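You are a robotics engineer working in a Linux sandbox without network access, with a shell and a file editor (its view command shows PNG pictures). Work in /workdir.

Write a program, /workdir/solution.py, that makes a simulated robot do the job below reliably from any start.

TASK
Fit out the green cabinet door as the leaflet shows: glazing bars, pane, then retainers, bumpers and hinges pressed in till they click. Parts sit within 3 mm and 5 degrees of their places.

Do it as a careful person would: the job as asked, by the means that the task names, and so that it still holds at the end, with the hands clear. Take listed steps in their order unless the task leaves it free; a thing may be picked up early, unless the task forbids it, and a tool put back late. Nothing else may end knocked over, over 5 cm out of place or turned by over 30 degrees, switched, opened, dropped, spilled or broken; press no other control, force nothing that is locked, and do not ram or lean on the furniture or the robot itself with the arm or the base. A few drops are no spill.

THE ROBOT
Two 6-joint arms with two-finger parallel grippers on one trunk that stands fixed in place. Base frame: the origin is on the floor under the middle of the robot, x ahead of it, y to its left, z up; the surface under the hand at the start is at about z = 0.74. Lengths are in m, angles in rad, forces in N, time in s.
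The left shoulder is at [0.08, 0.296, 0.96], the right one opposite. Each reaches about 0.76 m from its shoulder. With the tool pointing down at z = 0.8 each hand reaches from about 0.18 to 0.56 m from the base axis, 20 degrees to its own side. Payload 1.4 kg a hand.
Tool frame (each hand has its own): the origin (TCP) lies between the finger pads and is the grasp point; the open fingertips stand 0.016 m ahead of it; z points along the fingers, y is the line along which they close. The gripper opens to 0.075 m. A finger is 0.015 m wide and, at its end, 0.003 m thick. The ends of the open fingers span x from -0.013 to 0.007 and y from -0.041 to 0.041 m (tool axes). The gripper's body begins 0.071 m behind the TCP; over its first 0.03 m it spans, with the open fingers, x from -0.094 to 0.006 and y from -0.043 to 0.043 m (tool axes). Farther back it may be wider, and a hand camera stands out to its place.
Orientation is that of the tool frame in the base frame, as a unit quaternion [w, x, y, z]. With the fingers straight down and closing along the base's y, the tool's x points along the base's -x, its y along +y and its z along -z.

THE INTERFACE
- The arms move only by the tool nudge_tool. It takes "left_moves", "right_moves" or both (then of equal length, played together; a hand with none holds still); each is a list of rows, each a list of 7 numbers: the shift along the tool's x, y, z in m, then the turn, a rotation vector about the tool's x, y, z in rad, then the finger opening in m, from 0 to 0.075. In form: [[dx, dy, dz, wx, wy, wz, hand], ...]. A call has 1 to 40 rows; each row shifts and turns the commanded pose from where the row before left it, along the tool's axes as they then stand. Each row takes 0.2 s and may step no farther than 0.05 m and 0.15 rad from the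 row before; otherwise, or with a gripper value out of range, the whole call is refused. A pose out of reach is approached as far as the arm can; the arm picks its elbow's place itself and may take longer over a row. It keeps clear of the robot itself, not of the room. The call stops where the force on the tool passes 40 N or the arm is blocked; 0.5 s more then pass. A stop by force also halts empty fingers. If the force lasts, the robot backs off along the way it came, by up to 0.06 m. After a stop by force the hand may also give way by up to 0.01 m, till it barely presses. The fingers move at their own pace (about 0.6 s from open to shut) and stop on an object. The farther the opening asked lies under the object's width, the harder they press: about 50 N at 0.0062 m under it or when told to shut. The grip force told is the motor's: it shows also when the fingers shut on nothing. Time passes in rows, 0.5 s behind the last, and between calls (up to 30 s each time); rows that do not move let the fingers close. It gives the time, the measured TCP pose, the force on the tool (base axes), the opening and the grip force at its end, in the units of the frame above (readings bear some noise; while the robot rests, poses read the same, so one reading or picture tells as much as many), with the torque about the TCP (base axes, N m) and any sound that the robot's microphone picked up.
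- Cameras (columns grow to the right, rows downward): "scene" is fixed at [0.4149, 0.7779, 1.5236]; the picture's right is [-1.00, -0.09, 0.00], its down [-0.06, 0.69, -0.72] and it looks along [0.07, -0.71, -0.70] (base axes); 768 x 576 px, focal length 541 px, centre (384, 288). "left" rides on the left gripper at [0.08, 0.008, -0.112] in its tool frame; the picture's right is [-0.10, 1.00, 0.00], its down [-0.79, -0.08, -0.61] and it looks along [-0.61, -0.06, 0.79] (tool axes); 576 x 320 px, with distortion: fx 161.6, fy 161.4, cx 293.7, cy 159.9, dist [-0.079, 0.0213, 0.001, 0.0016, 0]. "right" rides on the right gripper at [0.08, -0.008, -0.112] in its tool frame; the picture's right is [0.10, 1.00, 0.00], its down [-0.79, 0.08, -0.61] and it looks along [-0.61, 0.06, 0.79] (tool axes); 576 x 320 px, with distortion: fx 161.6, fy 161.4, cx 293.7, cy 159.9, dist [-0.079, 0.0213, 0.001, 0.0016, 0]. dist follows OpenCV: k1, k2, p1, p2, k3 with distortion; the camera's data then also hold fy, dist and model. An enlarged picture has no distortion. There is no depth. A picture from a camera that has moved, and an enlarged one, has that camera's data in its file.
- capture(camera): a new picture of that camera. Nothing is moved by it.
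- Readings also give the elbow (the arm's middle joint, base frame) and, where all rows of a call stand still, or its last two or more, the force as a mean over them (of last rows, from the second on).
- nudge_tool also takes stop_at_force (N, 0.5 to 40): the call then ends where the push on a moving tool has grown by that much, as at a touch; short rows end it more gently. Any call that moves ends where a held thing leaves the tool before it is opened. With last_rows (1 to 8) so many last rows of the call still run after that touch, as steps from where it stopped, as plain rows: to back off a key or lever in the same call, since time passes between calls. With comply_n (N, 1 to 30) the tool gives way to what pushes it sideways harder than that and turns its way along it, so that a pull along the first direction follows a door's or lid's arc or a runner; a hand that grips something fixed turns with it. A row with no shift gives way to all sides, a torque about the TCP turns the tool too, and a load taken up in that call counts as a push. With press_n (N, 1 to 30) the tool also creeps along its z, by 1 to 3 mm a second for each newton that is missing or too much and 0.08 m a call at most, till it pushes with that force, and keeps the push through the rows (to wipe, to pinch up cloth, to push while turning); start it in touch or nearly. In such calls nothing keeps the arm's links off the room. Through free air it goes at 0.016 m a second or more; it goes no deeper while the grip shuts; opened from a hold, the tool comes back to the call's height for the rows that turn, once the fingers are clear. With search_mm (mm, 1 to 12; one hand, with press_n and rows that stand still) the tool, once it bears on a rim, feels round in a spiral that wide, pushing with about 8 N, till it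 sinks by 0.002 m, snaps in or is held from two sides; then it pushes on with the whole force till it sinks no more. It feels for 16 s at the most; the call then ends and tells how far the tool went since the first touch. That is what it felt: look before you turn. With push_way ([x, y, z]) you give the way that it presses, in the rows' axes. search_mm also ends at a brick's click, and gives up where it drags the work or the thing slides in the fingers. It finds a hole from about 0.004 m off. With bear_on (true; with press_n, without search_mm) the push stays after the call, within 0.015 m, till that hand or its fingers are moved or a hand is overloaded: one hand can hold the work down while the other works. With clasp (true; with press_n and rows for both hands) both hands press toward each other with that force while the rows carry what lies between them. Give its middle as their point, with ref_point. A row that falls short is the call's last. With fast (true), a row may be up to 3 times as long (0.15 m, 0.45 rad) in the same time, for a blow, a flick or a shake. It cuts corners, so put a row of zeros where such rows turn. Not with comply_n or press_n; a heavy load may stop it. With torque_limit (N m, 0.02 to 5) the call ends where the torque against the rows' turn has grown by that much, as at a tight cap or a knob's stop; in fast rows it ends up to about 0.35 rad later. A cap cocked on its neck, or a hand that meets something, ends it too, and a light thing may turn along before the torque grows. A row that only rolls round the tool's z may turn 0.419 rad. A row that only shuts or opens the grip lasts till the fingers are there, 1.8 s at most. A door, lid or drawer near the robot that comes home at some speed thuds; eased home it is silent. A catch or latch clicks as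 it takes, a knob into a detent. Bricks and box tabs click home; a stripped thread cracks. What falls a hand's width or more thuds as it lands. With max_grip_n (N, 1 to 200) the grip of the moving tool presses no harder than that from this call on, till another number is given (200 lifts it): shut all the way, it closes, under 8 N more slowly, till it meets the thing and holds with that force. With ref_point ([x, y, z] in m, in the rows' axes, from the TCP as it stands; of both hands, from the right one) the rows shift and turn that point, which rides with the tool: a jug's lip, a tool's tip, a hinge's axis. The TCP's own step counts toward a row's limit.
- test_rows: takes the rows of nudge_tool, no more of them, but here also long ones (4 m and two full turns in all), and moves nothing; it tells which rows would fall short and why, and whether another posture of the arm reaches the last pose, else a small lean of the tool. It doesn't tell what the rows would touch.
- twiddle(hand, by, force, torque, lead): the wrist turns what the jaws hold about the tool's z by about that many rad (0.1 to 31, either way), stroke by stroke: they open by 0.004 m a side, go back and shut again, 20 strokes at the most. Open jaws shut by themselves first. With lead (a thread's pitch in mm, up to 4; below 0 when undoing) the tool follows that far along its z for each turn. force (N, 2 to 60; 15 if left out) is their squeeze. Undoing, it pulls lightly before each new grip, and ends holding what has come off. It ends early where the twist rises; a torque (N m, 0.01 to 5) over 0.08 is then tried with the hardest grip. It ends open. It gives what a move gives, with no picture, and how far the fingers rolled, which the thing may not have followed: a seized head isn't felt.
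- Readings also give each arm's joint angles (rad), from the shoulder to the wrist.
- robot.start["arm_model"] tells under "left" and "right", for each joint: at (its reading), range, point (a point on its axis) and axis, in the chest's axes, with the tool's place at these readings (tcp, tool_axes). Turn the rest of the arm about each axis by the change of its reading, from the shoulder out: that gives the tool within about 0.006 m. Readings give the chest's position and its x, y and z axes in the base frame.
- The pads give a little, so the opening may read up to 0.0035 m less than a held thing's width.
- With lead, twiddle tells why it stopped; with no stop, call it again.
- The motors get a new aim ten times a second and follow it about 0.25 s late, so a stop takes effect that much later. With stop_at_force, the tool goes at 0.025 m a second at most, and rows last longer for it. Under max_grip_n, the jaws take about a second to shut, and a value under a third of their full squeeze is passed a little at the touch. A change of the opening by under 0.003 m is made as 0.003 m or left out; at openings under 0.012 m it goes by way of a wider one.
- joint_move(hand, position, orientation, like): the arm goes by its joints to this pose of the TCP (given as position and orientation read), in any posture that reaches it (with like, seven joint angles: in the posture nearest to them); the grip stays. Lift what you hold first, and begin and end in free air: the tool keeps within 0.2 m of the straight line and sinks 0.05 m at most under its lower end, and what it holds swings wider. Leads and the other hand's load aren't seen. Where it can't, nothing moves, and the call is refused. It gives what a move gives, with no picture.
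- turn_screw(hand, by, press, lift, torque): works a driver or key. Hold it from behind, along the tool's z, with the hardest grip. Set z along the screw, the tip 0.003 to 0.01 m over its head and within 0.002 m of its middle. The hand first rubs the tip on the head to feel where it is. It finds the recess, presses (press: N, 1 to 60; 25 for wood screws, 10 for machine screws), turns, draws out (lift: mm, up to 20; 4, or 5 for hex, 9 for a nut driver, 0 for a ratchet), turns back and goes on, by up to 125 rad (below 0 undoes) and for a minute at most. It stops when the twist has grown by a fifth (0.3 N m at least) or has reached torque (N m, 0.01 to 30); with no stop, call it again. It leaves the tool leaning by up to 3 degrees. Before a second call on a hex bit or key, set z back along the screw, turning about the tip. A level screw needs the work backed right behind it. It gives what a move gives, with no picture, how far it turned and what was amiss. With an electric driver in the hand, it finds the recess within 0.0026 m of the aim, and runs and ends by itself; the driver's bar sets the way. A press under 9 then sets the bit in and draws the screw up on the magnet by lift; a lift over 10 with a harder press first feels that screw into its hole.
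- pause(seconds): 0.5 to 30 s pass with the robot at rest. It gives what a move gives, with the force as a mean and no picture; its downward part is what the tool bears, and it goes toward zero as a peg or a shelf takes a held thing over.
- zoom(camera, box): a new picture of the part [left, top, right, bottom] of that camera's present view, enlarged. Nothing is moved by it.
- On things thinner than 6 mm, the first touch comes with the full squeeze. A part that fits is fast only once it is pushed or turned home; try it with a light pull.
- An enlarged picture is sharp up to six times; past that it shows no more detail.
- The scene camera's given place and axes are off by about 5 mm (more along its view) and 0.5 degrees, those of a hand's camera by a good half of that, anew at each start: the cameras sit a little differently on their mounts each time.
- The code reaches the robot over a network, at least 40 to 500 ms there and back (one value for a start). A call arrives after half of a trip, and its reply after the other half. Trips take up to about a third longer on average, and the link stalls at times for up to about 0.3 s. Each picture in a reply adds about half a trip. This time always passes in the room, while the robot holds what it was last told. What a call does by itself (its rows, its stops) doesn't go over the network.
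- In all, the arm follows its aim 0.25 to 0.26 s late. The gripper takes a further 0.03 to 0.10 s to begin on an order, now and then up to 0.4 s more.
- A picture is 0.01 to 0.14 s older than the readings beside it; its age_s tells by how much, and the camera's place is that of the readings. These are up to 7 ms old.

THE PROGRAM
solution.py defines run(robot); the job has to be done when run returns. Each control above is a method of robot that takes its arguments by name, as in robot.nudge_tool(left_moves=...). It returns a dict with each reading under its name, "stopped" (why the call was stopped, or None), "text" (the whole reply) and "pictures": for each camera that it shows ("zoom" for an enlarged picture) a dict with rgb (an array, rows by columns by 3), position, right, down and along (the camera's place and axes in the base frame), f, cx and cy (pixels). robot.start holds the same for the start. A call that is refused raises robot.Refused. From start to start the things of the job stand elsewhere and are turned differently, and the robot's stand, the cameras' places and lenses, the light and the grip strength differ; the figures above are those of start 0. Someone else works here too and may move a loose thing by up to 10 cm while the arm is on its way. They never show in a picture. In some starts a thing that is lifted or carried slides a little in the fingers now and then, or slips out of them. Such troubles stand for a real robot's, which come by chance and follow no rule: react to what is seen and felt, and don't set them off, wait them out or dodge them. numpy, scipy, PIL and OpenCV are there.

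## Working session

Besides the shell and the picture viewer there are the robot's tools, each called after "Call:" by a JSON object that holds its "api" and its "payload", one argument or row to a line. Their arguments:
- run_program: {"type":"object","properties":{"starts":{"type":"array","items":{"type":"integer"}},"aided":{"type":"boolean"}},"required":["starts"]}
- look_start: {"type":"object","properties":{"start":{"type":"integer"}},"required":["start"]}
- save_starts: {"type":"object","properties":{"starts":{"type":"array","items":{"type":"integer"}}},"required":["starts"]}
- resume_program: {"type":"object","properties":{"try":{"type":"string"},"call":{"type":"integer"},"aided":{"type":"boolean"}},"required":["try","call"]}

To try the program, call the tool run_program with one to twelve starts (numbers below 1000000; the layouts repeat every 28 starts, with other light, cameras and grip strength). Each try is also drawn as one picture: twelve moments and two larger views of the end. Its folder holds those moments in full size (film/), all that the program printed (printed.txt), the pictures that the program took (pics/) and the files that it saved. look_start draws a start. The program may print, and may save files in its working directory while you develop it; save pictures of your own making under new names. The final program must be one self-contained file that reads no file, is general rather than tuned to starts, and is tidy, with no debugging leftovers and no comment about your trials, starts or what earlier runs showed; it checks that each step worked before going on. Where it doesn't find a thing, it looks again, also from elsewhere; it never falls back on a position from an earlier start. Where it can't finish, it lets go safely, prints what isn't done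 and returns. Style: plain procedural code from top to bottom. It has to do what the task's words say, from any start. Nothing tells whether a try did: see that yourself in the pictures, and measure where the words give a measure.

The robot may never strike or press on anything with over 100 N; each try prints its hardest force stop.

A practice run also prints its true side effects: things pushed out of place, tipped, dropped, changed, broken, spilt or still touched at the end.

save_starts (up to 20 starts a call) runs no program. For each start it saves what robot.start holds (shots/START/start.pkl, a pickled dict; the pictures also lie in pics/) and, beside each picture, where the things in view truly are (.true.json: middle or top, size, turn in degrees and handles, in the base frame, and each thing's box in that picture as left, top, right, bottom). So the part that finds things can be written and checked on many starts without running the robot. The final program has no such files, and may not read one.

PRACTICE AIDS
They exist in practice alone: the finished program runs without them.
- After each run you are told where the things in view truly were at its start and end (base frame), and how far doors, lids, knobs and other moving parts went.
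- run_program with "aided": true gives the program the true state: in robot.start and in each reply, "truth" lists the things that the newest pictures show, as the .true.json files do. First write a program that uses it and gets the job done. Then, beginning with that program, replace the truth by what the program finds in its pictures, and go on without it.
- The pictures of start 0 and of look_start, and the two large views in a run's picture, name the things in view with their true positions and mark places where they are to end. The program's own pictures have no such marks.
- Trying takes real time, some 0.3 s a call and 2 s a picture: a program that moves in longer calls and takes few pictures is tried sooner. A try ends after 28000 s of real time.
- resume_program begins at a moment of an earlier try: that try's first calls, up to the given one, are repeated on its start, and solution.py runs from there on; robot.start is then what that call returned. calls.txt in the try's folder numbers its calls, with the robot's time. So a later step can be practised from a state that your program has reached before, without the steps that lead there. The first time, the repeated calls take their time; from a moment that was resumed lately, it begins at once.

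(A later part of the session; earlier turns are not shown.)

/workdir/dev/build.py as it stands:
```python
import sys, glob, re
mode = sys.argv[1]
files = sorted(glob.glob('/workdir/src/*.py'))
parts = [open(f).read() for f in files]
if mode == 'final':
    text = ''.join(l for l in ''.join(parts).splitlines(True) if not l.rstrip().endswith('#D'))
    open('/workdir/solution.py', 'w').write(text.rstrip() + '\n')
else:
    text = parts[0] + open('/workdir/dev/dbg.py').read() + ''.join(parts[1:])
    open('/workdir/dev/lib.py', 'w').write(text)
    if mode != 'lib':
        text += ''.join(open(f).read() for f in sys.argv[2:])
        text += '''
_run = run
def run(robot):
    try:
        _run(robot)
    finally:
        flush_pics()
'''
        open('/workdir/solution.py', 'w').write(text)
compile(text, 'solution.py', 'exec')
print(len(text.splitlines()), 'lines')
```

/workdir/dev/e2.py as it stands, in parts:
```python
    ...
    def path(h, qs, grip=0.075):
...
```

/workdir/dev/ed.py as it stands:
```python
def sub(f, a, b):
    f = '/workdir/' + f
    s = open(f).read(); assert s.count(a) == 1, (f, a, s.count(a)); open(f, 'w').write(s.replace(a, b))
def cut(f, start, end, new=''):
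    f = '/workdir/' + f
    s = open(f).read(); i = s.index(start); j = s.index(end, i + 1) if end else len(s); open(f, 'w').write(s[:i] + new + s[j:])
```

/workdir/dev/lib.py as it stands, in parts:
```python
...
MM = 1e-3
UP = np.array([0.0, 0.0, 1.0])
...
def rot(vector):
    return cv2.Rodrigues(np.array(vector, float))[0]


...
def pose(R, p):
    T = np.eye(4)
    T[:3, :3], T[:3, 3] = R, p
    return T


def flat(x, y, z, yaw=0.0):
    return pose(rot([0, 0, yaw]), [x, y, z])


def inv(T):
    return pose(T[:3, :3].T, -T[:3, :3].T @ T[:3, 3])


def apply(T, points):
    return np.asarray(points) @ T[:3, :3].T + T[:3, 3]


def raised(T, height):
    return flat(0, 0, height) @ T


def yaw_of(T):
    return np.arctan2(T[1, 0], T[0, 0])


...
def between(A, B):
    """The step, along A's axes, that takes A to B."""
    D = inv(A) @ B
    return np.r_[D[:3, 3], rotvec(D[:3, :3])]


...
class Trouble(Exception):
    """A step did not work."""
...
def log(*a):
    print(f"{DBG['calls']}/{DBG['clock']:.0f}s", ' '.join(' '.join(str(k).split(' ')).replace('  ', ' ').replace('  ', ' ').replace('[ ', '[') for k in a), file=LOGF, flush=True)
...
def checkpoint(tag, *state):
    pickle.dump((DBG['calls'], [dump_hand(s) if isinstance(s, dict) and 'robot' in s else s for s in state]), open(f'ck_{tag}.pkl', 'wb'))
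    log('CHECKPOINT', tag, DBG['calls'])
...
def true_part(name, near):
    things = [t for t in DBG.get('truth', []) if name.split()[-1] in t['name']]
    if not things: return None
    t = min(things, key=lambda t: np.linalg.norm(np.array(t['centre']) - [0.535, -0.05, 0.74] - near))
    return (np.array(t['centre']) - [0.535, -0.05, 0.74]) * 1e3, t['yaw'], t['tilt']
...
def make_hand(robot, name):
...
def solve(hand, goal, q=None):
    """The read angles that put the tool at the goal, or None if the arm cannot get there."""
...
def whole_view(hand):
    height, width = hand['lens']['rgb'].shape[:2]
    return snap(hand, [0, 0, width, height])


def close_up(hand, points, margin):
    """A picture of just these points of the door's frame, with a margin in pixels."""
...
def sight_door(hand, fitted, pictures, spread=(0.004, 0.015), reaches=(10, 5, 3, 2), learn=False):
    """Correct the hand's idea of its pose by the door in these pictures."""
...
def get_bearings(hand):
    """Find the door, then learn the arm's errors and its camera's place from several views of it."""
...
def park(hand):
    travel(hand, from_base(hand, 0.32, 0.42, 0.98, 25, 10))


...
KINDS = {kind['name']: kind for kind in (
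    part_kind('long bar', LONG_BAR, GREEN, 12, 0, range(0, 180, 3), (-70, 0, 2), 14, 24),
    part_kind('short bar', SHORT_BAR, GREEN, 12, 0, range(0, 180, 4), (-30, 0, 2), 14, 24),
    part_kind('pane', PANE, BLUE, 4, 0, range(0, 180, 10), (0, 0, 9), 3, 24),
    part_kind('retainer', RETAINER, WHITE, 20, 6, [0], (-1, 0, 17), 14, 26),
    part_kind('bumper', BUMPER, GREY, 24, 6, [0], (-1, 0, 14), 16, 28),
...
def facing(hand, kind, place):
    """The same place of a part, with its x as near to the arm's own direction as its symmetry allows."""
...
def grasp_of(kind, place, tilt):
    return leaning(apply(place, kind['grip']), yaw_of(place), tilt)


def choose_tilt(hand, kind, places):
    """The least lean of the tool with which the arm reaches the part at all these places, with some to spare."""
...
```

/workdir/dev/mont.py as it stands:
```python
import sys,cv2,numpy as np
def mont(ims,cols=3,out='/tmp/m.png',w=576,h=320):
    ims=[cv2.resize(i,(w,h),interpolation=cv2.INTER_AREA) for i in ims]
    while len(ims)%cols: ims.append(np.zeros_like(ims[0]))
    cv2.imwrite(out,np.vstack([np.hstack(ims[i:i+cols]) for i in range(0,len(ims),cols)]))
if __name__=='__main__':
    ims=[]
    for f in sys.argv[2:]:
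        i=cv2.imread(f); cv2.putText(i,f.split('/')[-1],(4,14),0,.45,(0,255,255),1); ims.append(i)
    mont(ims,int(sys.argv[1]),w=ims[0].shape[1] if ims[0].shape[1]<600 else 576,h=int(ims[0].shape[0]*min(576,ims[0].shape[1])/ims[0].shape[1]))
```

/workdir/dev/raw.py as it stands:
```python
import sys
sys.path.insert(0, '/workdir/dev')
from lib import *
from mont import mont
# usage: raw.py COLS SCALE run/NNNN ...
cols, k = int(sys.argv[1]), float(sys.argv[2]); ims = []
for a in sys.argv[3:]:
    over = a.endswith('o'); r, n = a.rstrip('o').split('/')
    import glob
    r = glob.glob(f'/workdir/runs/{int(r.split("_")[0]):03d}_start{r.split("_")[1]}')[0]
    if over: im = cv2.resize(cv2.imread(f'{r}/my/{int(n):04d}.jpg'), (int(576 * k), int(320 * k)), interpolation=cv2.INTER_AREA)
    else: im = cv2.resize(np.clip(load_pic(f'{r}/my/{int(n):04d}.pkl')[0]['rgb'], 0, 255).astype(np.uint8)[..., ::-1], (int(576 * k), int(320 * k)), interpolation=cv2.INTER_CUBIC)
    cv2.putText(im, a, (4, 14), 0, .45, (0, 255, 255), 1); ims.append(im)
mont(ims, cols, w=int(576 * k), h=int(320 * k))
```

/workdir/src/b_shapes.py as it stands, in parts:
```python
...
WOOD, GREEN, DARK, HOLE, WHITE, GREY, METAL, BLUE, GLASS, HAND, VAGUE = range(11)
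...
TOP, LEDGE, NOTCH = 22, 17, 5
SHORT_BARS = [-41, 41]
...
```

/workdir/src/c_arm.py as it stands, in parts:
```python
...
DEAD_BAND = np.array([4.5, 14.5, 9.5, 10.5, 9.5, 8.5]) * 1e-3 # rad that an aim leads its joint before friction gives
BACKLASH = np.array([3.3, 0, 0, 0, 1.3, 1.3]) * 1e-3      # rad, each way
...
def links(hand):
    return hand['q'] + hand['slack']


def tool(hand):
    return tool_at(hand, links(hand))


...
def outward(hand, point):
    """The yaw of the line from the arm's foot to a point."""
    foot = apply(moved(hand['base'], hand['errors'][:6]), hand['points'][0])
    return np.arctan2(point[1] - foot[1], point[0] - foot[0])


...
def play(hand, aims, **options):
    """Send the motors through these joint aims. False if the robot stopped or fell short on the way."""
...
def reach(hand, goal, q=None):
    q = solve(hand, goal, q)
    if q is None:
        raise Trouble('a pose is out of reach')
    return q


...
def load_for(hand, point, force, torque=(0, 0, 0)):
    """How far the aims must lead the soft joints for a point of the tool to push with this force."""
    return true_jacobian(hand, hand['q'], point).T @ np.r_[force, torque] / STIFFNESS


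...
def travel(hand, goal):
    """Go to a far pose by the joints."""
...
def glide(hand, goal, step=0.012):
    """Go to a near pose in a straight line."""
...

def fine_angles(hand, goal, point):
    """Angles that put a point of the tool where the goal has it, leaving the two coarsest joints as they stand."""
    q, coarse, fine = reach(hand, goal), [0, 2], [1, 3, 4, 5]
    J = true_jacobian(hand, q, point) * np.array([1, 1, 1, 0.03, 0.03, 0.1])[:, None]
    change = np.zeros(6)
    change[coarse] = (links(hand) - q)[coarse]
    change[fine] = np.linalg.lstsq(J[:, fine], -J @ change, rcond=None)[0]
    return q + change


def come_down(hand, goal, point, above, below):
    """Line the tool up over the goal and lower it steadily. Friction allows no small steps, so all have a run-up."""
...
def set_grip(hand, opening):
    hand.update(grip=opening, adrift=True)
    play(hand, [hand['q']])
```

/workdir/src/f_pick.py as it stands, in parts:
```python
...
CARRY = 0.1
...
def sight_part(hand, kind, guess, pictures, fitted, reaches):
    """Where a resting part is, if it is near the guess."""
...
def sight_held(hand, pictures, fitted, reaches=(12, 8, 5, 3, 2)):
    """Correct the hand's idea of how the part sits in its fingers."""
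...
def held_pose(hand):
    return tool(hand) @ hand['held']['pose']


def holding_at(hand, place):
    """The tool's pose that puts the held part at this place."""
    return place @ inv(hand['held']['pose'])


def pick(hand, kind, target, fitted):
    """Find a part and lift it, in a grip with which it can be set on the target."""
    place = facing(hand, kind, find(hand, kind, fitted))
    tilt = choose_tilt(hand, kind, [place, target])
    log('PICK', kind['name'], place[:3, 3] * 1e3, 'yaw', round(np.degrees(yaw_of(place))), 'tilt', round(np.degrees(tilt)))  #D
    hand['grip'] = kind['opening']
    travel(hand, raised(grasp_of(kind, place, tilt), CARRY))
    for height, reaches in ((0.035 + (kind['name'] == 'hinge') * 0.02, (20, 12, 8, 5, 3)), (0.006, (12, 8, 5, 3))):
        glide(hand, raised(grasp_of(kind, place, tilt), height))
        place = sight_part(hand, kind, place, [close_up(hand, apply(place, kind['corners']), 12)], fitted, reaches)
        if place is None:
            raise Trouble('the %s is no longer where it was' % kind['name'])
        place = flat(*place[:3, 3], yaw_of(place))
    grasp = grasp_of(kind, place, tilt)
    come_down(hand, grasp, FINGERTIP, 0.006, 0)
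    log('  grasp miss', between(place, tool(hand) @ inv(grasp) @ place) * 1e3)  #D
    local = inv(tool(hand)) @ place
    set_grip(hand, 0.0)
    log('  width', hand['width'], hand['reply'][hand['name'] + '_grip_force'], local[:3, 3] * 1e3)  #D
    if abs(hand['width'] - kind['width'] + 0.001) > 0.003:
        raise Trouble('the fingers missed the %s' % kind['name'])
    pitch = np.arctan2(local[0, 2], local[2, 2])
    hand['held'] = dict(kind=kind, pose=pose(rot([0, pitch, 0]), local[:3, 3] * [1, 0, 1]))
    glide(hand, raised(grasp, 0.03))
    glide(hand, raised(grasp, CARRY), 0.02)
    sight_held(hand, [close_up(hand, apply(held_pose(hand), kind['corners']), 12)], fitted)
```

```bash
cd /workdir; cat > dev/t5.py <<'E'
import sys,json,glob; sys.path.insert(0,'/workdir/dev')
from lib import *
class R: pass
for s in range(20):
    f=glob.glob(f'/workdir/shots/{s}/pics/*scene*.true.json')[0]
    d=json.load(open(f)); d=d if isinstance(d,list) else d.get('things',d)
    r=R(); r.start=pickle.load(open(f'/workdir/shots/{s}/start.pkl','rb'))
    H={n:make_hand(r,n) for n in ('left','right')}
    for h in H.values(): h['base']=flat(-.535,.05,-.74)
    out=[]
    for t in d:
        k=[n for n in KINDS if n.split()[0] in t['name'] and n.split()[-1] in t['name']]
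        if not k or k[0] in('retainer','bumper'): continue
        k=KINDS[k[0]]; h=H['right' if k['name']=='pane' else 'left']
        yaw=t['yaw']+(90 if k['name'] in('hinge','short bar') else 0)
        pl=facing(h,k,flat(t['centre'][0]-.535,t['centre'][1]+.05,0,np.radians(yaw)))
        try: ti=round(np.degrees(choose_tilt(h,k,[pl])))
        except Trouble: ti=None
        out.append(f"{k['name'][:2]} {t['centre'][0]:.2f},{t['centre'][1]:.2f},{np.degrees(yaw_of(pl)):.0f},t{ti}")
    print(s,' | '.join(out))
for n,h in H.items():
    for tilt in (30,45,55,62):
        g=grasp_of(KINDS['hinge'],flat(-.105,.07,.022),np.radians(tilt))
        q=solve(h,g,h['at']); print(n,tilt,None if q is None else q.round(2)*57.3)
print(H['left']['limits']*57.3)
E
python3 dev/build.py lib; python3 dev/t5.py
```

```text
940 lines
0 lo 0.54,0.18,-3,t29 | sh 0.53,0.22,-1,t29 | sh 0.45,0.29,4,t29 | pa 0.54,-0.39,-24,t29 | hi 0.66,0.26,-26,t37 | hi 0.59,0.40,-5,t29
1 lo 0.50,0.21,0,t29 | sh 0.50,0.25,2,t29 | sh 0.49,0.17,-3,t29 | pa 0.66,-0.39,-19,t35 | hi 0.71,0.28,2,t49 | hi 0.64,0.32,27,t35
2 lo 0.41,0.20,-6,t29 | sh 0.45,0.24,2,t29 | sh 0.54,0.29,3,t29 | pa 0.50,-0.37,19,t29 | hi 0.69,0.27,-5,t43 | hi 0.62,0.38,-32,t35
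3 lo 0.52,0.20,-2,t29 | sh 0.52,0.15,0,t29 | sh 0.46,0.29,5,t29 | pa 0.44,-0.38,-5,t29 | hi 0.71,0.23,11,t51 | hi 0.61,0.36,-1,t29
4 lo 0.54,0.19,1,t29 | sh 0.50,0.25,4,t29 | sh 0.48,0.32,-2,t29 | pa 0.46,-0.38,7,t29 | hi 0.63,0.27,13,t31 | hi 0.67,0.38,-12,t43
5 lo 0.46,0.19,-3,t29 | sh 0.44,0.24,-7,t29 | sh 0.49,0.28,-1,t29 | pa 0.58,-0.41,-28,t29 | hi 0.61,0.26,-7,t29 | hi 0.61,0.40,7,t29
6 lo 0.49,0.18,0,t29 | sh 0.48,0.25,-4,t29 | sh 0.50,0.30,4,t29 | pa 0.54,-0.38,-15,t29 | hi 0.70,0.27,14,t47 | hi 0.66,0.36,-16,t39
7 lo 0.50,0.18,2,t29 | sh 0.51,0.23,13,t29 | sh 0.47,0.29,3,t29 | pa 0.65,-0.37,16,t35 | hi 0.68,0.26,22,t45 | hi 0.68,0.40,12,t43
8 lo 0.54,0.18,1,t29 | sh 0.50,0.25,4,t29 | sh 0.48,0.31,-3,t29 | pa 0.54,-0.37,-12,t29 | hi 0.67,0.27,-22,t41 | hi 0.63,0.37,-11,t31
9 lo 0.51,0.19,-6,t29 | sh 0.50,0.24,7,t29 | sh 0.51,0.29,0,t29 | pa 0.53,-0.40,16,t29 | hi 0.63,0.26,-7,t33 | hi 0.70,0.38,-20,t49
10 lo 0.49,0.18,-3,t29 | sh 0.60,0.24,-4,t29 | sh 0.52,0.29,-6,t29 | pa 0.47,-0.41,-1,t29 | hi 0.73,0.23,-17,t53 | hi 0.59,0.41,18,t29
11 lo 0.41,0.21,2,t29 | sh 0.55,0.17,2,t29 | sh 0.47,0.29,-11,t29 | pa 0.50,-0.36,14,t29 | hi 0.65,0.27,-6,t35 | hi 0.66,0.36,-33,t45
12 lo 0.52,0.19,4,t29 | sh 0.51,0.25,8,t29 | sh 0.50,0.32,-17,t29 | pa 0.43,-0.38,22,t29 | hi 0.70,0.26,-16,t47 | hi 0.67,0.36,5,t41
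13 lo 0.56,0.18,3,t29 | sh 0.38,0.24,9,t29 | sh 0.50,0.29,5,t29 | pa 0.50,-0.36,5,t29 | hi 0.74,0.23,-23,t59 | hi 0.63,0.32,-20,t33
14 lo 0.47,0.20,2,t29 | sh 0.55,0.24,-3,t29 | sh 0.48,0.29,-6,t29 | pa 0.65,-0.39,-29,t33 | hi 0.69,0.28,-3,t43 | hi 0.65,0.40,19,t37
15 lo 0.60,0.17,4,t29 | sh 0.42,0.26,0,t29 | sh 0.48,0.31,-4,t29 | pa 0.51,-0.36,10,t29 | hi 0.65,0.27,3,t35 | hi 0.61,0.40,-24,t31
16 lo 0.53,0.18,-6,t29 | sh 0.50,0.25,9,t29 | sh 0.48,0.30,-3,t29 | pa 0.59,-0.39,-17,t29 | hi 0.64,0.26,-11,t33 | hi 0.73,0.33,-6,t53
17 lo 0.55,0.18,5,t29 | sh 0.50,0.25,2,t29 | sh 0.48,0.30,-14,t29 | pa 0.61,-0.37,-14,t29 | hi 0.66,0.27,9,t37 | hi 0.50,0.42,-14,t29
18 lo 0.48,0.18,4,t29 | sh 0.47,0.23,-4,t29 | sh 0.44,0.27,3,t29 | pa 0.60,-0.38,21,t29 | hi 0.61,0.25,4,t29 | hi 0.69,0.26,-10,t43
19 lo 0.46,0.18,5,t29 | sh 0.42,0.25,8,t29 | sh 0.49,0.29,0,t29 | pa 0.45,-0.37,-23,t29 | hi 0.69,0.28,-30,t49 | hi 0.60,0.35,24,t29
left 30 [ 40.7  36.1  94.5  25.2 108.9  36.7]
left 45 [ 44.7  30.9 111.2   2.9 119.8  35. ]
left 55 [ 47.6  30.4 119.8 -13.8 127.2  32.1]
left 62 [ 49.9  31.5 125.5 -27.5 132.4  29.2]
right 30 [ 44.1  41.8  84.8  30.9 110.6  40.1]
right 45 [ 48.7  36.1 101.4   9.2 122.   39. ]
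right 55 [ 51.6  35.  110.6  -7.4 130.1  36.1]
right 62 [ 53.3  36.1 116.3 -20.1 135.2  32.1]
[[-148.  173.]
 [ -88.  118.]
 [   2.  175.]
 [ -88.   88.]
 [   2.  178.]
 [-118.  118.]]
```

```bash
cd /workdir; grep -h "TRY\|down\|press\|PICK\|truth\|snap\|LAND\|pulse" runs/010_start0/log.txt runs/011_start14/log.txt | cut -c1-150 | awk 'NR<=26 || NR>70' | head -50; echo; grep -h "hinge" -A28 runs/009_start0/log.txt | grep "down\|press\|truth\|snap\|at \[" | cut -c1-150 | tail -14
```

```text
25/34s PICK retainer [-155. 452.  5.9] yaw 18 tilt 49
34/53s PICK retainer [-155.7 451.5 5.9] yaw 18 tilt 49

113/154s  at [-3.7 1.7 28.6 4.2 13.3 -7.6] truth (array([102., 112., 78.]), -90.0, 0)
117/157s  at [0.1 0.2 14.4 -5.3 -0.7 -2. ] truth (array([105., 110., 64.]), -90.0, 1)
122/162s  at [-1.7 3.1 16.4 6.2 11.1 3.6]
123/164s  down 14 [-3.4 3.2 10.7 5.4 14.8 1.9] [1.2 -1.4 1.1]
124/165s  down 11 [-2.1 2.6 10.3 3. 9.7 1.8] [-4.5 3.3 1.9]
125/166s  down 8 [-0.9 2.2 10.1 1.4 3.9 2.6] [-8.1 4.8 3.7]
126/167s  down 5 [-0.7 2.1 10.2 0.9 2.9 2.6] [-2.5 1.4 3.4]
127/168s  down 2 [1.3 1.3 5.3 -1.8 -4.3 3.1] [2.7 -1.3 3.2]
128/169s  down -1 [1.4 0.6 0.8 -2.5 -8.5 2.7] [3.1 -1.4 1.8]
129/170s  press 4 [0.3 1. -0.9 -0.4 -4.2 2.5] [-1.4 0.9 5.4]
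130/171s  press 8 [-0.8 1.4 -2.8 2.8 2. 0.2] [-6.1 2.2 8.7]
131/173s  press 12 [3. 0.2 0.7 -1. -11.2 1. ] [2.7 -0.8 0.6]
132/175s  !! stopped in row 5 (left hand): the arm was blocked; the commanded pose is now the measured one ['heard: snap', 'stops so far: 2', 'stopped
132/175s  press 16 [4. 0.4 -1.6 -0.2 -16.4 1.3] [0.9 -1.3 1.6]
```

```bash
cd /workdir; for r in 010_start0 010_start14 011_start14 012_start14; do echo == $r; grep -h "down\|press\|snap\|pop\| at \[" runs/$r/log.txt | cut -c1-130 | tail -n 14; done
```

```text
== 010_start0
== 010_start14
76/118s  down 8 [-0.7 1.2 11.1] 0.8
77/120s  down 4 [-0.4 1.5 10.1] 0.0
78/122s  down 0 [-0.2 1.4 4. ] 1.9
83/128s  down 8 [-4.4 -1.7 10.3] 3.3
84/130s  down 4 [-1. -1.4 10.8] 1.9
85/133s  down 0 [0.6 -1. 8.9] 2.5
90/139s  down 8 [0.1 0.5 8.8] 1.5
91/140s  down 4 [1. 0.5 7.4] 1.4
92/142s  down 0 [0.4 0.5 2.7] 3.3
93/144s  press 6 [-0.2 0.4 1.7 -0.1 0.2 1. ] [4.5 -3. 0. ]
94/146s  press 9 [0.1 0.3 1.2 -0.7 -1.3 0.3] [-2.8 0.2 2.6]
95/149s  !! None ['heard: snap']
95/149s  press 12 [-0.5 0.3 -0.1 -0.6 -8.1 0.3] [-9.1 4.9 0.7]
97/149s  at [1.4 0.1 -0.3 -6. 11.5 -3.6] truth (array([86., 1., 25.]), -151.0, 0)
== 011_start14
4/157s  !! None ['heard: pop']
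== 012_start14
```

```bash
cd /workdir; cat > src/g_fit.py <<'E'
# ---------------------------------------------------------------- fitting

def misfit(hand, target, points):
    """How far these points of the held part are from their places, along the target's axes."""
    return apply(inv(target) @ held_pose(hand), points) - points


def tipped(target, pivot, shift, turn):
    """The target after a turn about one of its points and a shift."""
    return target @ pose(rot(turn), pivot + shift) @ flat(*-pivot)


def look_over(hand, target, fitted):
    """Correct the hand's pose by the door, and the held part's pose by what shows of it."""
    check_hold(hand)
    corners = hand['held']['kind']['corners']
    near = np.clip(corners, [-1, -0.035, 0], [0.03, 0.035, 1])
    pictures = [whole_view(hand), close_up(hand, np.r_[apply(held_pose(hand), near), apply(raised(target, 0.012), near)], 6)]
    sight_door(hand, fitted, pictures)
    sight_held(hand, pictures[1:], fitted)
    log('  at', between(target, held_pose(hand)) * 1e3, 'truth', true_part(hand['held']['kind']['name'], target[:3, 3]))  #D


def push(hand, target, point, force):
    """The load with which a point of the held part pushes with a force, along the target's axes."""
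    return load_for(hand, apply(hand['held']['pose'], point), target[:3, :3] @ force)


def lean(hand, place, load):
    """Ease the held part toward a place against what it touches."""
    q = reach(hand, holding_at(hand, place))
    aim = q + load + (DEAD_BAND + BACKLASH) * np.clip((q - links(hand)) / 0.002, -1, 1)
    play(hand, np.linspace(hand['aim'], aim, 7)[1:])
    check_hold(hand)


def land(hand, place, point, fitted, target, above=0.016):
    """Hover over a place, look, and set this point of the held part down on it."""
    glide(hand, holding_at(hand, raised(place, above)))
    look_over(hand, target, fitted)
    come_down(hand, holding_at(hand, place), apply(hand['held']['pose'], point), above - 0.004, 0.004)


def seat_bar(hand, target, fitted):
    """Near end first: draw it against the rebate and slide it into its notch, then swing the far end into its own."""
    half = hand['held']['kind']['corners'][:, 0].max()
    ends = np.array([[-half, 0, 0], [half, 0, 0]])

    def lying(near, far_y, far_z):
        return tipped(target, ends[0], near, np.array([0, near[2] - far_z, far_y - near[1]]) / (2 * half))

    land(hand, lying([0.004, 0, 0.012], 0, 0.026), ends[0], fitted, target)
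    for end, step in ((0, 0.7), (1, 0.2)):
        way, force, margin, level = 0, 0, 0, np.inf
        for _ in range(16):
            off = misfit(hand, target, ends)
            log('  end', end, round(way * force, 1), *off * 1e3)  #D
            if off[end, 2] < 0.003 and off[0, 0] < 0.0025:
                break
            if off[end, 2] < level - 0.002:
                force = 0
            else:
                if way * off[end, 1] >= margin:
                    way, force, margin = -np.sign(off[end, 1]), 0, margin + 0.001
                force += step
            level = off[end, 2]
            down = max(min(level, 0.012) - 0.003, 0)
            load = push(hand, target, ends[0], [-0.7, 0, -2.5]) + push(hand, target, ends[end], [0, way * force, -0.7 * end])
            lean(hand, lying([-0.001, 0, 0], 0, down) if end else lying([-0.001, 0, down], 0, 0.026), load)
        else:
            return False
    look_over(hand, target, fitted)
    return np.abs(misfit(hand, target, ends)[:, 2]).max() < 0.005


def seat_pane(hand, target, fitted):
    """One corner first: draw it into the rebate's corner, then lower the rest."""
    corners = np.array([[-129, 79, 0], [-129, -79, 0], [129, 79, 0], [129, -79, 0]]) * MM
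    inward, tip = np.array([-1, 1, 0]), np.array([-0.045, -0.03, 0])
    land(hand, tipped(target, corners[0], -0.004 * inward, tip), corners[0], fitted, target)
    log('  landed', *misfit(hand, target, corners) * 1e3)  #D
    for force in (0.7, 1.5, 2.5):
        lean(hand, tipped(target, corners[0], 0.001 * inward, tip), push(hand, target, corners[0], force * inward - UP))
        log('  drawn', *misfit(hand, target, corners) * 1e3)  #D
    for turn in (0, 0.015, -0.015, 0):
        load = push(hand, target, corners[0], 2 * inward) + push(hand, target, np.zeros(3), -2.5 * UP)
        lean(hand, tipped(target, corners[0], 0.001 * inward, [0, 0, turn]), load)
        log('  level', *misfit(hand, target, corners) * 1e3)  #D
    look_over(hand, target, fitted)
    log('  seen', *misfit(hand, target, corners) * 1e3)  #D
    return misfit(hand, target, corners)[:, 2].max() < 0.003


def press_home(hand, target):
    """Press in short pulses of growing force until the part clicks."""
    clicks = hand['clicks']
    for force in (12, 16, 20, 25, 30, 36):
        q = reach(hand, holding_at(hand, target))
        unit = push(hand, target, np.zeros(3), -UP)
        play(hand, [q + unit * f for f in np.r_[np.arange(3, force, 3), [force] * 3, np.arange(force - 4, 2, -4), 2]])
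        log('  press', force, between(target, held_pose(hand)) * 1e3)  #D
        if hand['clicks'] > clicks:
            return True
        check_hold(hand)
    return False


def seat_peg(hand, target, fitted):
    """Lower a retainer, bumper or hinge into its hole and press it home."""
    foot, rim = np.zeros(3), TOP * MM - target[2, 3]
    land(hand, raised(target, rim), foot, fitted, target, 0.012)
    level = np.inf
    for _ in range(5):
        off = misfit(hand, target, foot)
        log('  peg', between(target, held_pose(hand)) * 1e3)  #D
        if off[2] < rim / 2:
            return press_home(hand, target)
        lean(hand, raised(target, max(off[2] - 0.003, 0)), push(hand, target, foot, -2.5 * UP))
    return False


def let_go(hand):
    """Take the load off, open the fingers and rise clear."""
    opening = hand['held']['kind']['opening'] if hand['held'] else max(hand['grip'], 0.03)
    play(hand, [hand['q']])
    hand['held'] = None
    set_grip(hand, opening)
    rise(hand, 0.035)


def fit_part(hand, kind, target, fitted):
    """Fetch a part and put it in its place."""
    target = facing(hand, kind, target)
    seat = {GREEN: seat_bar, BLUE: seat_pane}.get(kind['colour'], seat_peg)
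    for _ in range(4):
        try:
            pick(hand, kind, target, fitted)
            carry(hand, target)
            checkpoint('carried%d' % len(fitted), hand, target, fitted)  #D
            for _ in range(5):
                if seat(hand, target, fitted):
                    break
                log('AGAIN')  #D
            else:
                raise Trouble('the %s would not go in' % kind['name'])
            let_go(hand)
            sight_part(hand, kind, target, [close_up(hand, apply(target, kind['corners']), 12)], fitted, (8, 5, 3, 2))
            log('DONE', kind['name'], true_part(kind['name'], target[:3, 3]))  #D
            rise(hand, CARRY - 0.035)
            fitted.append((kind['shape'], target))
            return
        except Trouble as trouble:
            log('TROUBLE', trouble)  #D
            if hand['held']:
                raise
            let_go(hand)
            rise(hand, CARRY)
    raise Trouble('the %s could not be fitted' % kind['name'])


E
python3 - <<'E'
import sys; sys.path.insert(0,'dev')
from ed import *
sub('src/c_arm.py','''def fine_angles(''','''def rise(hand, height):
    """Go up, and toward the robot as far as the arm's reach demands."""
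    start = tool(hand)
    back = flat(0, 0, 0, outward(hand, start[:3, 3]))[:3, 0]
    for distance in (0, 0.01, 0.025, 0.05, 0.08):
        goal = flat(*(height * UP - distance * back)) @ start
        if solve(hand, goal) is not None:
            return glide(hand, goal, height / 4)
    raise Trouble('the %s hand cannot rise' % hand['name'])


def fine_angles(''')
sub('src/f_pick.py','''def pick(hand''','''def check_hold(hand):
    kind = hand['held']['kind']
    if abs(hand['width'] - 0.9 * kind['width']) > 0.1 * kind['width'] + 0.001:
        hand['held'] = None
        raise Trouble('the %s is not in the fingers' % kind['name'])


def carry(hand, target):
    """Take the held part over its target. The wide pane is first drawn toward the robot, to have room to turn."""
    place = held_pose(hand)
    if hand['held']['kind']['name'] == 'pane' and place[0, 3] > -0.03:
        travel(hand, holding_at(hand, flat(-0.04, place[1, 3], CARRY, yaw_of(place))))
    travel(hand, holding_at(hand, raised(target, CARRY)))
    check_hold(hand)


def pick(hand''')
sub('src/f_pick.py','''    if abs(hand['width'] - kind['width'] + 0.001) > 0.003:
        raise Trouble('the fingers missed the %s' % kind['name'])
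''','')
sub('src/f_pick.py','''    glide(hand, raised(grasp, 0.03))
''','''    check_hold(hand)
    glide(hand, raised(grasp, 0.03))
''')
sub('src/f_pick.py','''    glide(hand, raised(grasp, CARRY), 0.02)
''','''    glide(hand, raised(grasp, CARRY), 0.02)
    log('  lifted', (hand['aim'] - hand['q']) * 1e3, load_for(hand, hand['held']['pose'][:3, 3], UP) * 1e3)  #D
    check_hold(hand)
''')
E
cat > dev/e12.py <<'E'
def run(robot):
    left, right = make_hand(robot, 'left'), make_hand(robot, 'right')
    fitted = []
    try:
        park(right); get_bearings(left)
        fit_part(left, KINDS['long bar'], flat(0, 0, NOTCH * MM, -np.pi / 2), fitted)
        for y in SHORT_BARS:
            fit_part(left, KINDS['short bar'], flat(0, y * MM, NOTCH * MM), fitted)
        park(left); get_bearings(right)
        checkpoint('bars', left, right, fitted)
        fit_part(right, KINDS['pane'], flat(0, 0, LEDGE * MM, np.pi / 2), fitted)
        park(right)
        checkpoint('pane', left, right, fitted)
    except Exception:
        import traceback; log('CRASH', traceback.format_exc()[-600:])
E
python3 dev/build.py dev dev/e12.py
```

```text
1150 lines
```

Call:
{"api": "run_program", "payload": {
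  "starts": [0,3,14],
  "aided": true
}}

```text
start 0: the program ran to its end; ended at 352 s after 206 calls; force stops 0; side effects: short bar1 is still touched; picture: runs/015_start0/film.png
truly, at the start (base frame, m): long glazing bar middle [0.542, 0.179, 0.746], turned -3.0 degrees; short glazing bar middle [0.529, 0.218, 0.746], turned -91.0 degrees; short glazing bar middle [0.45, 0.289, 0.746], turned -86.0 degrees; clear pane middle [0.542, -0.391, 0.757], turned -24.0 degrees; glass retainer middle [0.396, 0.443, 0.758], turned -108.0 degrees; glass retainer middle [0.445, 0.426, 0.758], turned -108.0 degrees; glass retainer middle [0.495, 0.41, 0.758], turned -108.0 degrees; glass retainer middle [0.381, 0.397, 0.758], turned -108.0 degrees; stem bumper middle [0.43, 0.381, 0.757], turned -108.0 degrees; stem bumper middle [0.48, 0.365, 0.757], turned -108.0 degrees; cup hinge middle [0.655, 0.258, 0.78], turned -116.0 degrees; cup hinge middle [0.592, 0.398, 0.78], turned -95.0 degrees; fittings block middle [0.438, 0.404, 0.748], turned -108.0 degrees; green door frame middle [0.535, -0.05, 0.751], turned -90.0 degrees
truly, at the end (base frame, m): long glazing bar middle [0.534, -0.049, 0.751], turned -90.0 degrees; short glazing bar middle [0.529, 0.218, 0.746], turned -91.0 degrees; short glazing bar middle [0.537, -0.09, 0.759], turned -90.0 degrees; clear pane middle [0.542, -0.391, 0.757], turned -24.0 degrees; glass retainer middle [0.396, 0.443, 0.758], turned -108.0 degrees; glass retainer middle [0.445, 0.426, 0.758], turned -108.0 degrees; glass retainer middle [0.495, 0.41, 0.758], turned -108.0 degrees; glass retainer middle [0.381, 0.397, 0.758], turned -108.0 degrees; stem bumper middle [0.43, 0.381, 0.757], turned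 -108.0 degrees; stem bumper middle [0.48, 0.365, 0.757], turned -108.0 degrees; cup hinge middle [0.655, 0.258, 0.78], turned -116.0 degrees; cup hinge middle [0.592, 0.398, 0.78], turned -95.0 degrees; green door frame middle [0.534, -0.049, 0.751], turned -90.0 degrees; leaflet middle [0.864, -0.099, 0.873], turned -103.0 degrees

start 3: the program ran to its end; ended at 515 s after 283 calls; force stops 0; side effects: none; picture: runs/015_start3/film.png
truly, at the start (base frame, m): long glazing bar middle [0.521, 0.196, 0.746], turned -2.0 degrees; short glazing bar middle [0.516, 0.152, 0.746], turned -90.0 degrees; short glazing bar middle [0.457, 0.291, 0.746], turned -85.0 degrees; clear pane middle [0.436, -0.38, 0.757], turned -5.0 degrees; glass retainer middle [0.39, 0.399, 0.758], turned -92.0 degrees; glass retainer middle [0.442, 0.398, 0.758], turned -92.0 degrees; glass retainer middle [0.494, 0.396, 0.758], turned -92.0 degrees; glass retainer middle [0.388, 0.352, 0.758], turned -92.0 degrees; stem bumper middle [0.44, 0.35, 0.757], turned -92.0 degrees; stem bumper middle [0.492, 0.348, 0.757], turned -92.0 degrees; cup hinge middle [0.711, 0.226, 0.78], turned -79.0 degrees; cup hinge middle [0.61, 0.361, 0.78], turned -91.0 degrees; green door frame middle [0.535, -0.05, 0.751], turned -90.0 degrees; fittings block middle [0.441, 0.374, 0.748], turned -92.0 degrees
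truly, at the end (base frame, m): long glazing bar middle [0.534, -0.049, 0.751], turned -90.0 degrees; short glazing bar middle [0.534, -0.09, 0.751], turned -90.0 degrees; short glazing bar middle [0.534, -0.008, 0.751], turned -90.0 degrees; clear pane middle [0.533, -0.051, 0.774], turned 90.0 degrees; glass retainer middle [0.39, 0.399, 0.758], turned -92.0 degrees; glass retainer middle [0.442, 0.398, 0.758], turned -92.0 degrees; glass retainer middle [0.494, 0.396, 0.758], turned -92.0 degrees; glass retainer middle [0.388, 0.352, 0.758], turned -92.0 degrees; stem bumper middle [0.44, 0.35, 0.757], turned -92.0 degrees; stem bumper middle [0.492, 0.348, 0.757], turned -92.0 degrees; cup hinge middle [0.711, 0.226, 0.78], turned -79.0 degrees; cup hinge middle [0.61, 0.361, 0.78], turned -91.0 degrees; fittings block middle [0.441, 0.374, 0.748], turned -92.0 degrees

start 14: the program ran to its end; ended at 398 s after 212 calls; force stops 0; side effects: short bar1 is still touched; picture: runs/015_start14/film.png
truly, at the start (base frame, m): long glazing bar middle [0.471, 0.196, 0.746], turned 2.0 degrees; short glazing bar middle [0.554, 0.238, 0.746], turned -93.0 degrees; short glazing bar middle [0.476, 0.288, 0.746], turned -96.0 degrees; clear pane middle [0.645, -0.394, 0.757], turned -29.0 degrees; glass retainer middle [0.458, 0.429, 0.758], turned -106.0 degrees; glass retainer middle [0.508, 0.415, 0.758], turned -106.0 degrees; glass retainer middle [0.558, 0.401, 0.758], turned -106.0 degrees; glass retainer middle [0.445, 0.383, 0.758], turned -106.0 degrees; stem bumper middle [0.495, 0.369, 0.757], turned -106.0 degrees; stem bumper middle [0.545, 0.355, 0.757], turned -106.0 degrees; cup hinge middle [0.691, 0.283, 0.78],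 turned -93.0 degrees; cup hinge middle [0.647, 0.398, 0.78], turned -71.0 degrees; fittings block middle [0.501, 0.392, 0.748], turned -106.0 degrees; green door frame middle [0.535, -0.05, 0.751], turned -90.0 degrees
truly, at the end (base frame, m): long glazing bar middle [0.535, -0.049, 0.751], turned -90.0 degrees; short glazing bar middle [0.554, 0.238, 0.746], turned -93.0 degrees; short glazing bar middle [0.534, -0.09, 0.762], turned -89.0 degrees; clear pane middle [0.645, -0.394, 0.757], turned -29.0 degrees; glass retainer middle [0.458, 0.429, 0.758], turned -106.0 degrees; glass retainer middle [0.508, 0.415, 0.758], turned -106.0 degrees; glass retainer middle [0.558, 0.401, 0.758], turned -106.0 degrees; glass retainer middle [0.445, 0.383, 0.758], turned -106.0 degrees; stem bumper middle [0.495, 0.369, 0.757], turned -106.0 degrees; stem bumper middle [0.545, 0.355, 0.757], turned -106.0 degrees; cup hinge middle [0.691, 0.283, 0.78], turned -93.0 degrees; cup hinge middle [0.647, 0.398, 0.78], turned -71.0 degrees; green door frame middle [0.534, -0.049, 0.751], turned -90.0 degrees; leaflet middle [0.834, -0.018, 0.873], turned -75.0 degrees
```

```bash
cd /workdir; for d in runs/015_*; do echo $d; grep  "PICK\|DONE\|TROUBLE\|AGAIN\|CRASH\|!!\|CHECK" $d/log.txt | cut -c1-160; done
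```

```text
runs/015_start0
27/37s PICK long bar [7.5 232.7 -0.4] yaw -3 tilt 35
42/63s CHECKPOINT carried0 42
61/89s DONE long bar (array([-1., 1., 11.]), -90.0, 0)
65/98s PICK short bar [-86.6 342.1 0.2] yaw 4 tilt 39
78/122s CHECKPOINT carried1 78
103/167s AGAIN
125/207s AGAIN
147/246s AGAIN
171/288s AGAIN
206/352s AGAIN
206/352s TROUBLE the short bar would not go in
206/352s CRASH Traceback (most recent call last):
runs/015_start14
24/40s PICK long bar [-66.5 248.2 -0.7] yaw 2 tilt 29
37/66s CHECKPOINT carried0 37
61/112s AGAIN
82/146s DONE long bar (array([0., 1., 11.]), -90.0, 0)
86/154s PICK short bar [-60.9 340.4 0. ] yaw -6 tilt 37
101/184s CHECKPOINT carried1 101
123/227s AGAIN
144/268s AGAIN
167/312s AGAIN
188/353s AGAIN
212/398s AGAIN
212/398s TROUBLE the short bar would not go in
212/398s CRASH Traceback (most recent call last):
runs/015_start3
31/53s PICK long bar [-14.3 246. 0.6] yaw -2 tilt 29
45/80s CHECKPOINT carried0 45
60/103s DONE long bar (array([0., 1., 11.]), -90.0, 0)
64/111s PICK short bar [-20.7 204.5 -0.6] yaw 0 tilt 35
77/138s CHECKPOINT carried1 77
98/172s DONE short bar (array([0., -41., 11.]), -90.0, 0)
102/180s PICK short bar [-80.2 342.3 0.3] yaw 6 tilt 29
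114/203s CHECKPOINT carried2 114
137/250s AGAIN
158/291s AGAIN
181/336s AGAIN
201/368s DONE short bar (array([-1., 42., 11.]), -90.0, 0)
225/408s CHECKPOINT bars 225
227/414s PICK pane [-98.8 -334.7 1.1] yaw -5 tilt 33
242/443s CHECKPOINT carried3 242
259/471s AGAIN
280/505s DONE pane (array([-2., -1., 34.]), 90.0, 0)
283/515s CHECKPOINT pane 283
```

```bash
cd /workdir; sed -n '/carried1/,/AGAIN/p' runs/015_start0/log.txt | cut -c1-130 | awk 'NR<12||NR%2'; sed -n '/carried1/,/AGAIN/p' runs/015_start14/log.txt | cut -c1-130| awk 'NR<12||NR%3==0';  sed -n '/PICK pane/,$p' runs/015_start3/log.txt | cut -c1-150; grep -h lifted runs/015*/log.txt
```

```text
78/122s CHECKPOINT carried1 78
81/124s  door 0.86 1763 [1.4 1.2 -0.7 1.3 -3.4 -7.1]
81/124s  held 0.8 75 [1.9 -0.2 4.6 -0.8 -77.5 -1.3]
81/124s  at [5.9 0.3 39.8 -3.3 -161.4 -10. ] truth (array([3., -40., 46.]), -90.0, 5)
85/132s  end 0 0 [3.9 1.2 9.2] [2.2 2. 32.3]
86/134s  end 0 0 [1.7 0.7 4.2] [0.3 1.2 25.1]
87/136s  end 0 0 [2.3 0.3 -0.7] [0.2 1.7 25.1]
87/136s  end 1 0 [2.3 0.3 -0.7] [0.2 1.7 25.1]
88/138s  end 1 0 [0.6 -0.2 7.4] [0.1 0.8 20.3]
89/140s  end 1 0 [0.7 -0.2 7. ] [0.1 0.8 20. ]
90/142s  end 1 -0.2 [1. -0.5 4.3] [0.4 0.6 17.9]
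92/146s  end 1 -0.2 [1.6 -0.3 5.4] [1.1 0.9 18.5]
94/150s  end 1 -0.6 [1. -0.4 4.2] [0.5 0.5 16.9]
96/154s  end 1 -1.0 [1. -0.4 4. ] [0.5 0.5 16.7]
98/157s  end 1 -1.4 [0.8 -0.8 2.8] [0.3 -0.1 15.3]
100/161s  end 1 0.2 [0.9 -0.1 1.8] [0.5 0.5 13. ]
102/165s  end 1 0.6 [1.3 0.2 2.2] [0.9 0.9 13.3]
101/184s CHECKPOINT carried1 101
104/186s  door 0.86 1737 [0.1 1.1 -1. 2.5 -2.7 -2.8]
104/186s  held 0.54 53 [5.3 -0.2 0.3 1.7 -48.9 0.3]
104/186s  at [9.3 1.8 35.2 3.9 -135.9 -1.8] truth (array([3., -39., 45.]), -90.0, 5)
107/194s  end 0 0 [4.9 -0.2 13.5] [4.1 0.2 29.3]
108/196s  end 0 0 [4.8 -1.3 14. ] [3.6 0.1 33.2]
109/198s  end 0 0.7 [3.6 -0.9 12.7] [2.4 0. 31.9]
110/200s  end 0 1.4 [3. -0.3 12.7] [2. 0.5 31. ]
111/202s  end 0 2.1 [2.8 0.5 12.5] [1.7 1.5 31. ]
112/204s  end 0 2.8 [2.2 1.6 12.2] [1.1 2.7 30.6]
113/206s  end 0 -0.7 [1.4 0.1 12.7] [0.4 0.9 30.5]
114/208s  end 0 -1.4 [1.5 -1.2 12.4] [0.4 -1.7 30.8]
117/214s  end 0 -3.5 [-4.5 -14.6 11.9] [-5.3 -15.7 28.1]
120/221s  end 0 2.1 [-3.8 -2.8 10.4] [-4.8 -4.3 28.1]
123/227s AGAIN
227/414s PICK pane [-98.8 -334.7 1.1] yaw -5 tilt 33
230/421s  part 0.99 297 [-100.2 -337.5 -0.2] [-1.1 -2.9 -1.3 -9.4 1. -6. ]
232/423s  part 1.0 285 [-100. -335.5 -0.4] [0.1 2. -0.3 -9.2 2.6 2.7]
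236/431s  grasp miss [-0.7 -0.6 -1.4 12.8 13.5 -2.3]
237/432s  width 0.0026 54.9 [9.5 0.6 22.2]
239/436s  lifted [1.1 -24.9 -11.3 -18.9 1.9 -2.8] [-0. -4.6 -3.8 -8.7 -0.7 -0. ]
240/436s  held 0.87 165 [0.4 0.2 0.1 -1.6 5.7 3.6]
242/443s CHECKPOINT carried3 242
245/445s  door 0.26 603 [0.4 1.3 1. -1.6 2.2 -0. ]
245/445s  held 0.93 39 [-0.4 0. 0.1 -0.5 0.6 1.1]
245/445s  at [-0.2 3.4 13.2 -21.7 -11.8 0.9] truth (array([-4., 1., 48.]), 90.0, 1)
250/456s  landed [1.4 -0.6 -1.8] [1. -0.4 5.8] [1.3 -1. 3.8] [0.9 -0.8 11.3]
251/458s  drawn [-1.1 2. -1.7] [-2. 2.2 5.1] [-1.2 0.9 3.9] [-2. 1. 10.7]
252/460s  drawn [-1.1 2.1 -1.1] [-2. 2.2 5.8] [-1.2 0.9 4.6] [-2.1 1.1 11.5]
253/462s  drawn [-2.4 3.2 -0.3] [-2.8 3.3 5.3] [-2.5 2.9 6.2] [-2.8 3. 11.8]
254/464s  level [-3.9 4.1 0.3] [-4.8 4.1 -1.3] [-3.9 2.6 -2.8] [-4.8 2.6 -4.4]
255/466s  level [-2.6 2.9 0.1] [-2.6 3. -0.8] [-2.6 3. -1.8] [-2.6 3. -2.7]
256/469s  level [-2.1 2.8 -0.3] [-2.7 2.8 -1.6] [-2.1 1.9 -2. ] [-2.7 1.9 -3.3]
257/471s  level [-2.4 3.8 -0. ] [-2.9 3.8 -1.8] [-2.4 3. -1.9] [-2.9 3. -3.6]
259/471s  door 0.46 1172 [2.5 2.2 1.8 4.8 -4.2 3. ]
259/471s  held 0.82 46 [-2.3 -0.5 0.7 -11.3 28.3 -3.6]
259/471s  at [-2.7 0.3 0.7 -4.3 30.8 -3.6] truth (array([-2., -1., 34.]), 90.0, 0)
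259/471s  seen [-2.3 0.8 4.3] [-2.9 0.8 5. ] [-2.5 -0.2 -3.7] [-3. -0.1 -3. ]
259/471s AGAIN
262/474s  door 0.29 717 [1.4 -0.3 -2. -5.7 19.3 -3.1]
262/474s  held 0.85 50 [1.1 0.1 0.5 2.9 -43.3 -6.3]
262/474s  at [0.3 -1.7 8.7 -27.9 -50.5 -10.5] truth (array([-2., -1., 40.]), 90.0, 2)
267/485s  landed [3.5 -3.7 -0.8] [3.4 -3.5 5.8] [3.4 -3.5 6.7] [3.3 -3.4 13.3]
268/487s  drawn [0.2 -0.8 -1.7] [-0.6 -0.5 6.7] [0.1 -1.7 7.2] [-0.8 -1.5 15.6]
269/489s  drawn [-0.1 0.1 -1.7] [-1. 0.3 6.1] [-0.3 -0.9 6.8] [-1.1 -0.7 14.6]
270/491s  drawn [-0.6 0.7 -0.9] [-1.5 0.9 5.9] [-0.7 -0.4 6.6] [-1.6 -0.2 13.5]
271/493s  level [-2.4 1.9 1.4] [-3.3 1.9 1.2] [-2.4 0.3 1. ] [-3.4 0.3 0.8]
272/495s  level [-1.8 1.9 1. ] [-2.2 1.9 0.4] [-1.8 1.2 1.8] [-2.2 1.2 1.2]
273/497s  level [-1.2 1. 0.3] [-1.9 1. -0.1] [-1.2 -0.2 1.2] [-1.9 -0.2 0.7]
274/499s  level [-1.6 1.3 0.6] [-2.4 1.3 0.8] [-1.6 -0.1 1.4] [-2.4 -0.1 1.6]
276/499s  door 0.48 1180 [0.1 0.3 0.1 0.7 0.3 -0.4]
276/499s  held 0.83 58 [-0.8 -0.1 0.5 -6.9 -1.7 -6.8]
276/499s  at [-2.5 0.3 1.6 -7.8 -5.5 -12.3] truth (array([-2., -1., 34.]), 90.0, 0)
276/499s  seen [-1.5 1.9 0.3] [-3.5 1.9 1.5] [-1.6 -1.3 1.7] [-3.5 -1.2 2.9]
280/505s  part 0.97 73 [1.5 1.3 18.2] [1.3 -1.5 1.2 0.2 -0. 7.2]
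280/505s DONE pane (array([-2., -1., 34.]), 90.0, 0)
283/515s CHECKPOINT pane 283
39/57s  lifted [3.8 -14.1 -17.6 12.8 -6.1 -5.3] [-0. -6. -4.8 -16.9 2.8 0. ]
75/116s  lifted [0.5 -14.6 -14.2 10.7 4.4 -4.6] [-0. -4.7 -4.4 -14.9 1. -0. ]
34/59s  lifted [4.3 -14.8 -19.5 14.7 7.3 5. ] [-0. -4.9 -4.4 -13.9 3.9 0. ]
98/177s  lifted [-6.5 -12.6 -15.9 11. -10. 3.3] [-0. -4.8 -4.3 -14.2 -0.8 0. ]
42/73s  lifted [-0.9 -12.9 -16.7 2.1 9.5 3. ] [-0. -5.5 -4.5 -14.3 2.6 0. ]
74/131s  lifted [-6.1 -21. -10. 4. 0.1 -0.6] [-0. -5.5 -4.3 -12.2 3.2 -0. ]
111/198s  lifted [-5. -26. -6.5 9.6 -2.7 -6. ] [-0. -4.6 -4. -10.9 1. -0. ]
239/436s  lifted [1.1 -24.9 -11.3 -18.9 1.9 -2.8] [-0. -4.6 -3.8 -8.7 -0.7 -0. ]
```

```bash
cd /workdir; python3 dev/raw.py 2 1.3 15_0/76o 15_0/81o 15_14/104o 15_14/104 15_3/244o 15_3/245o
```

```text
(no output)
```

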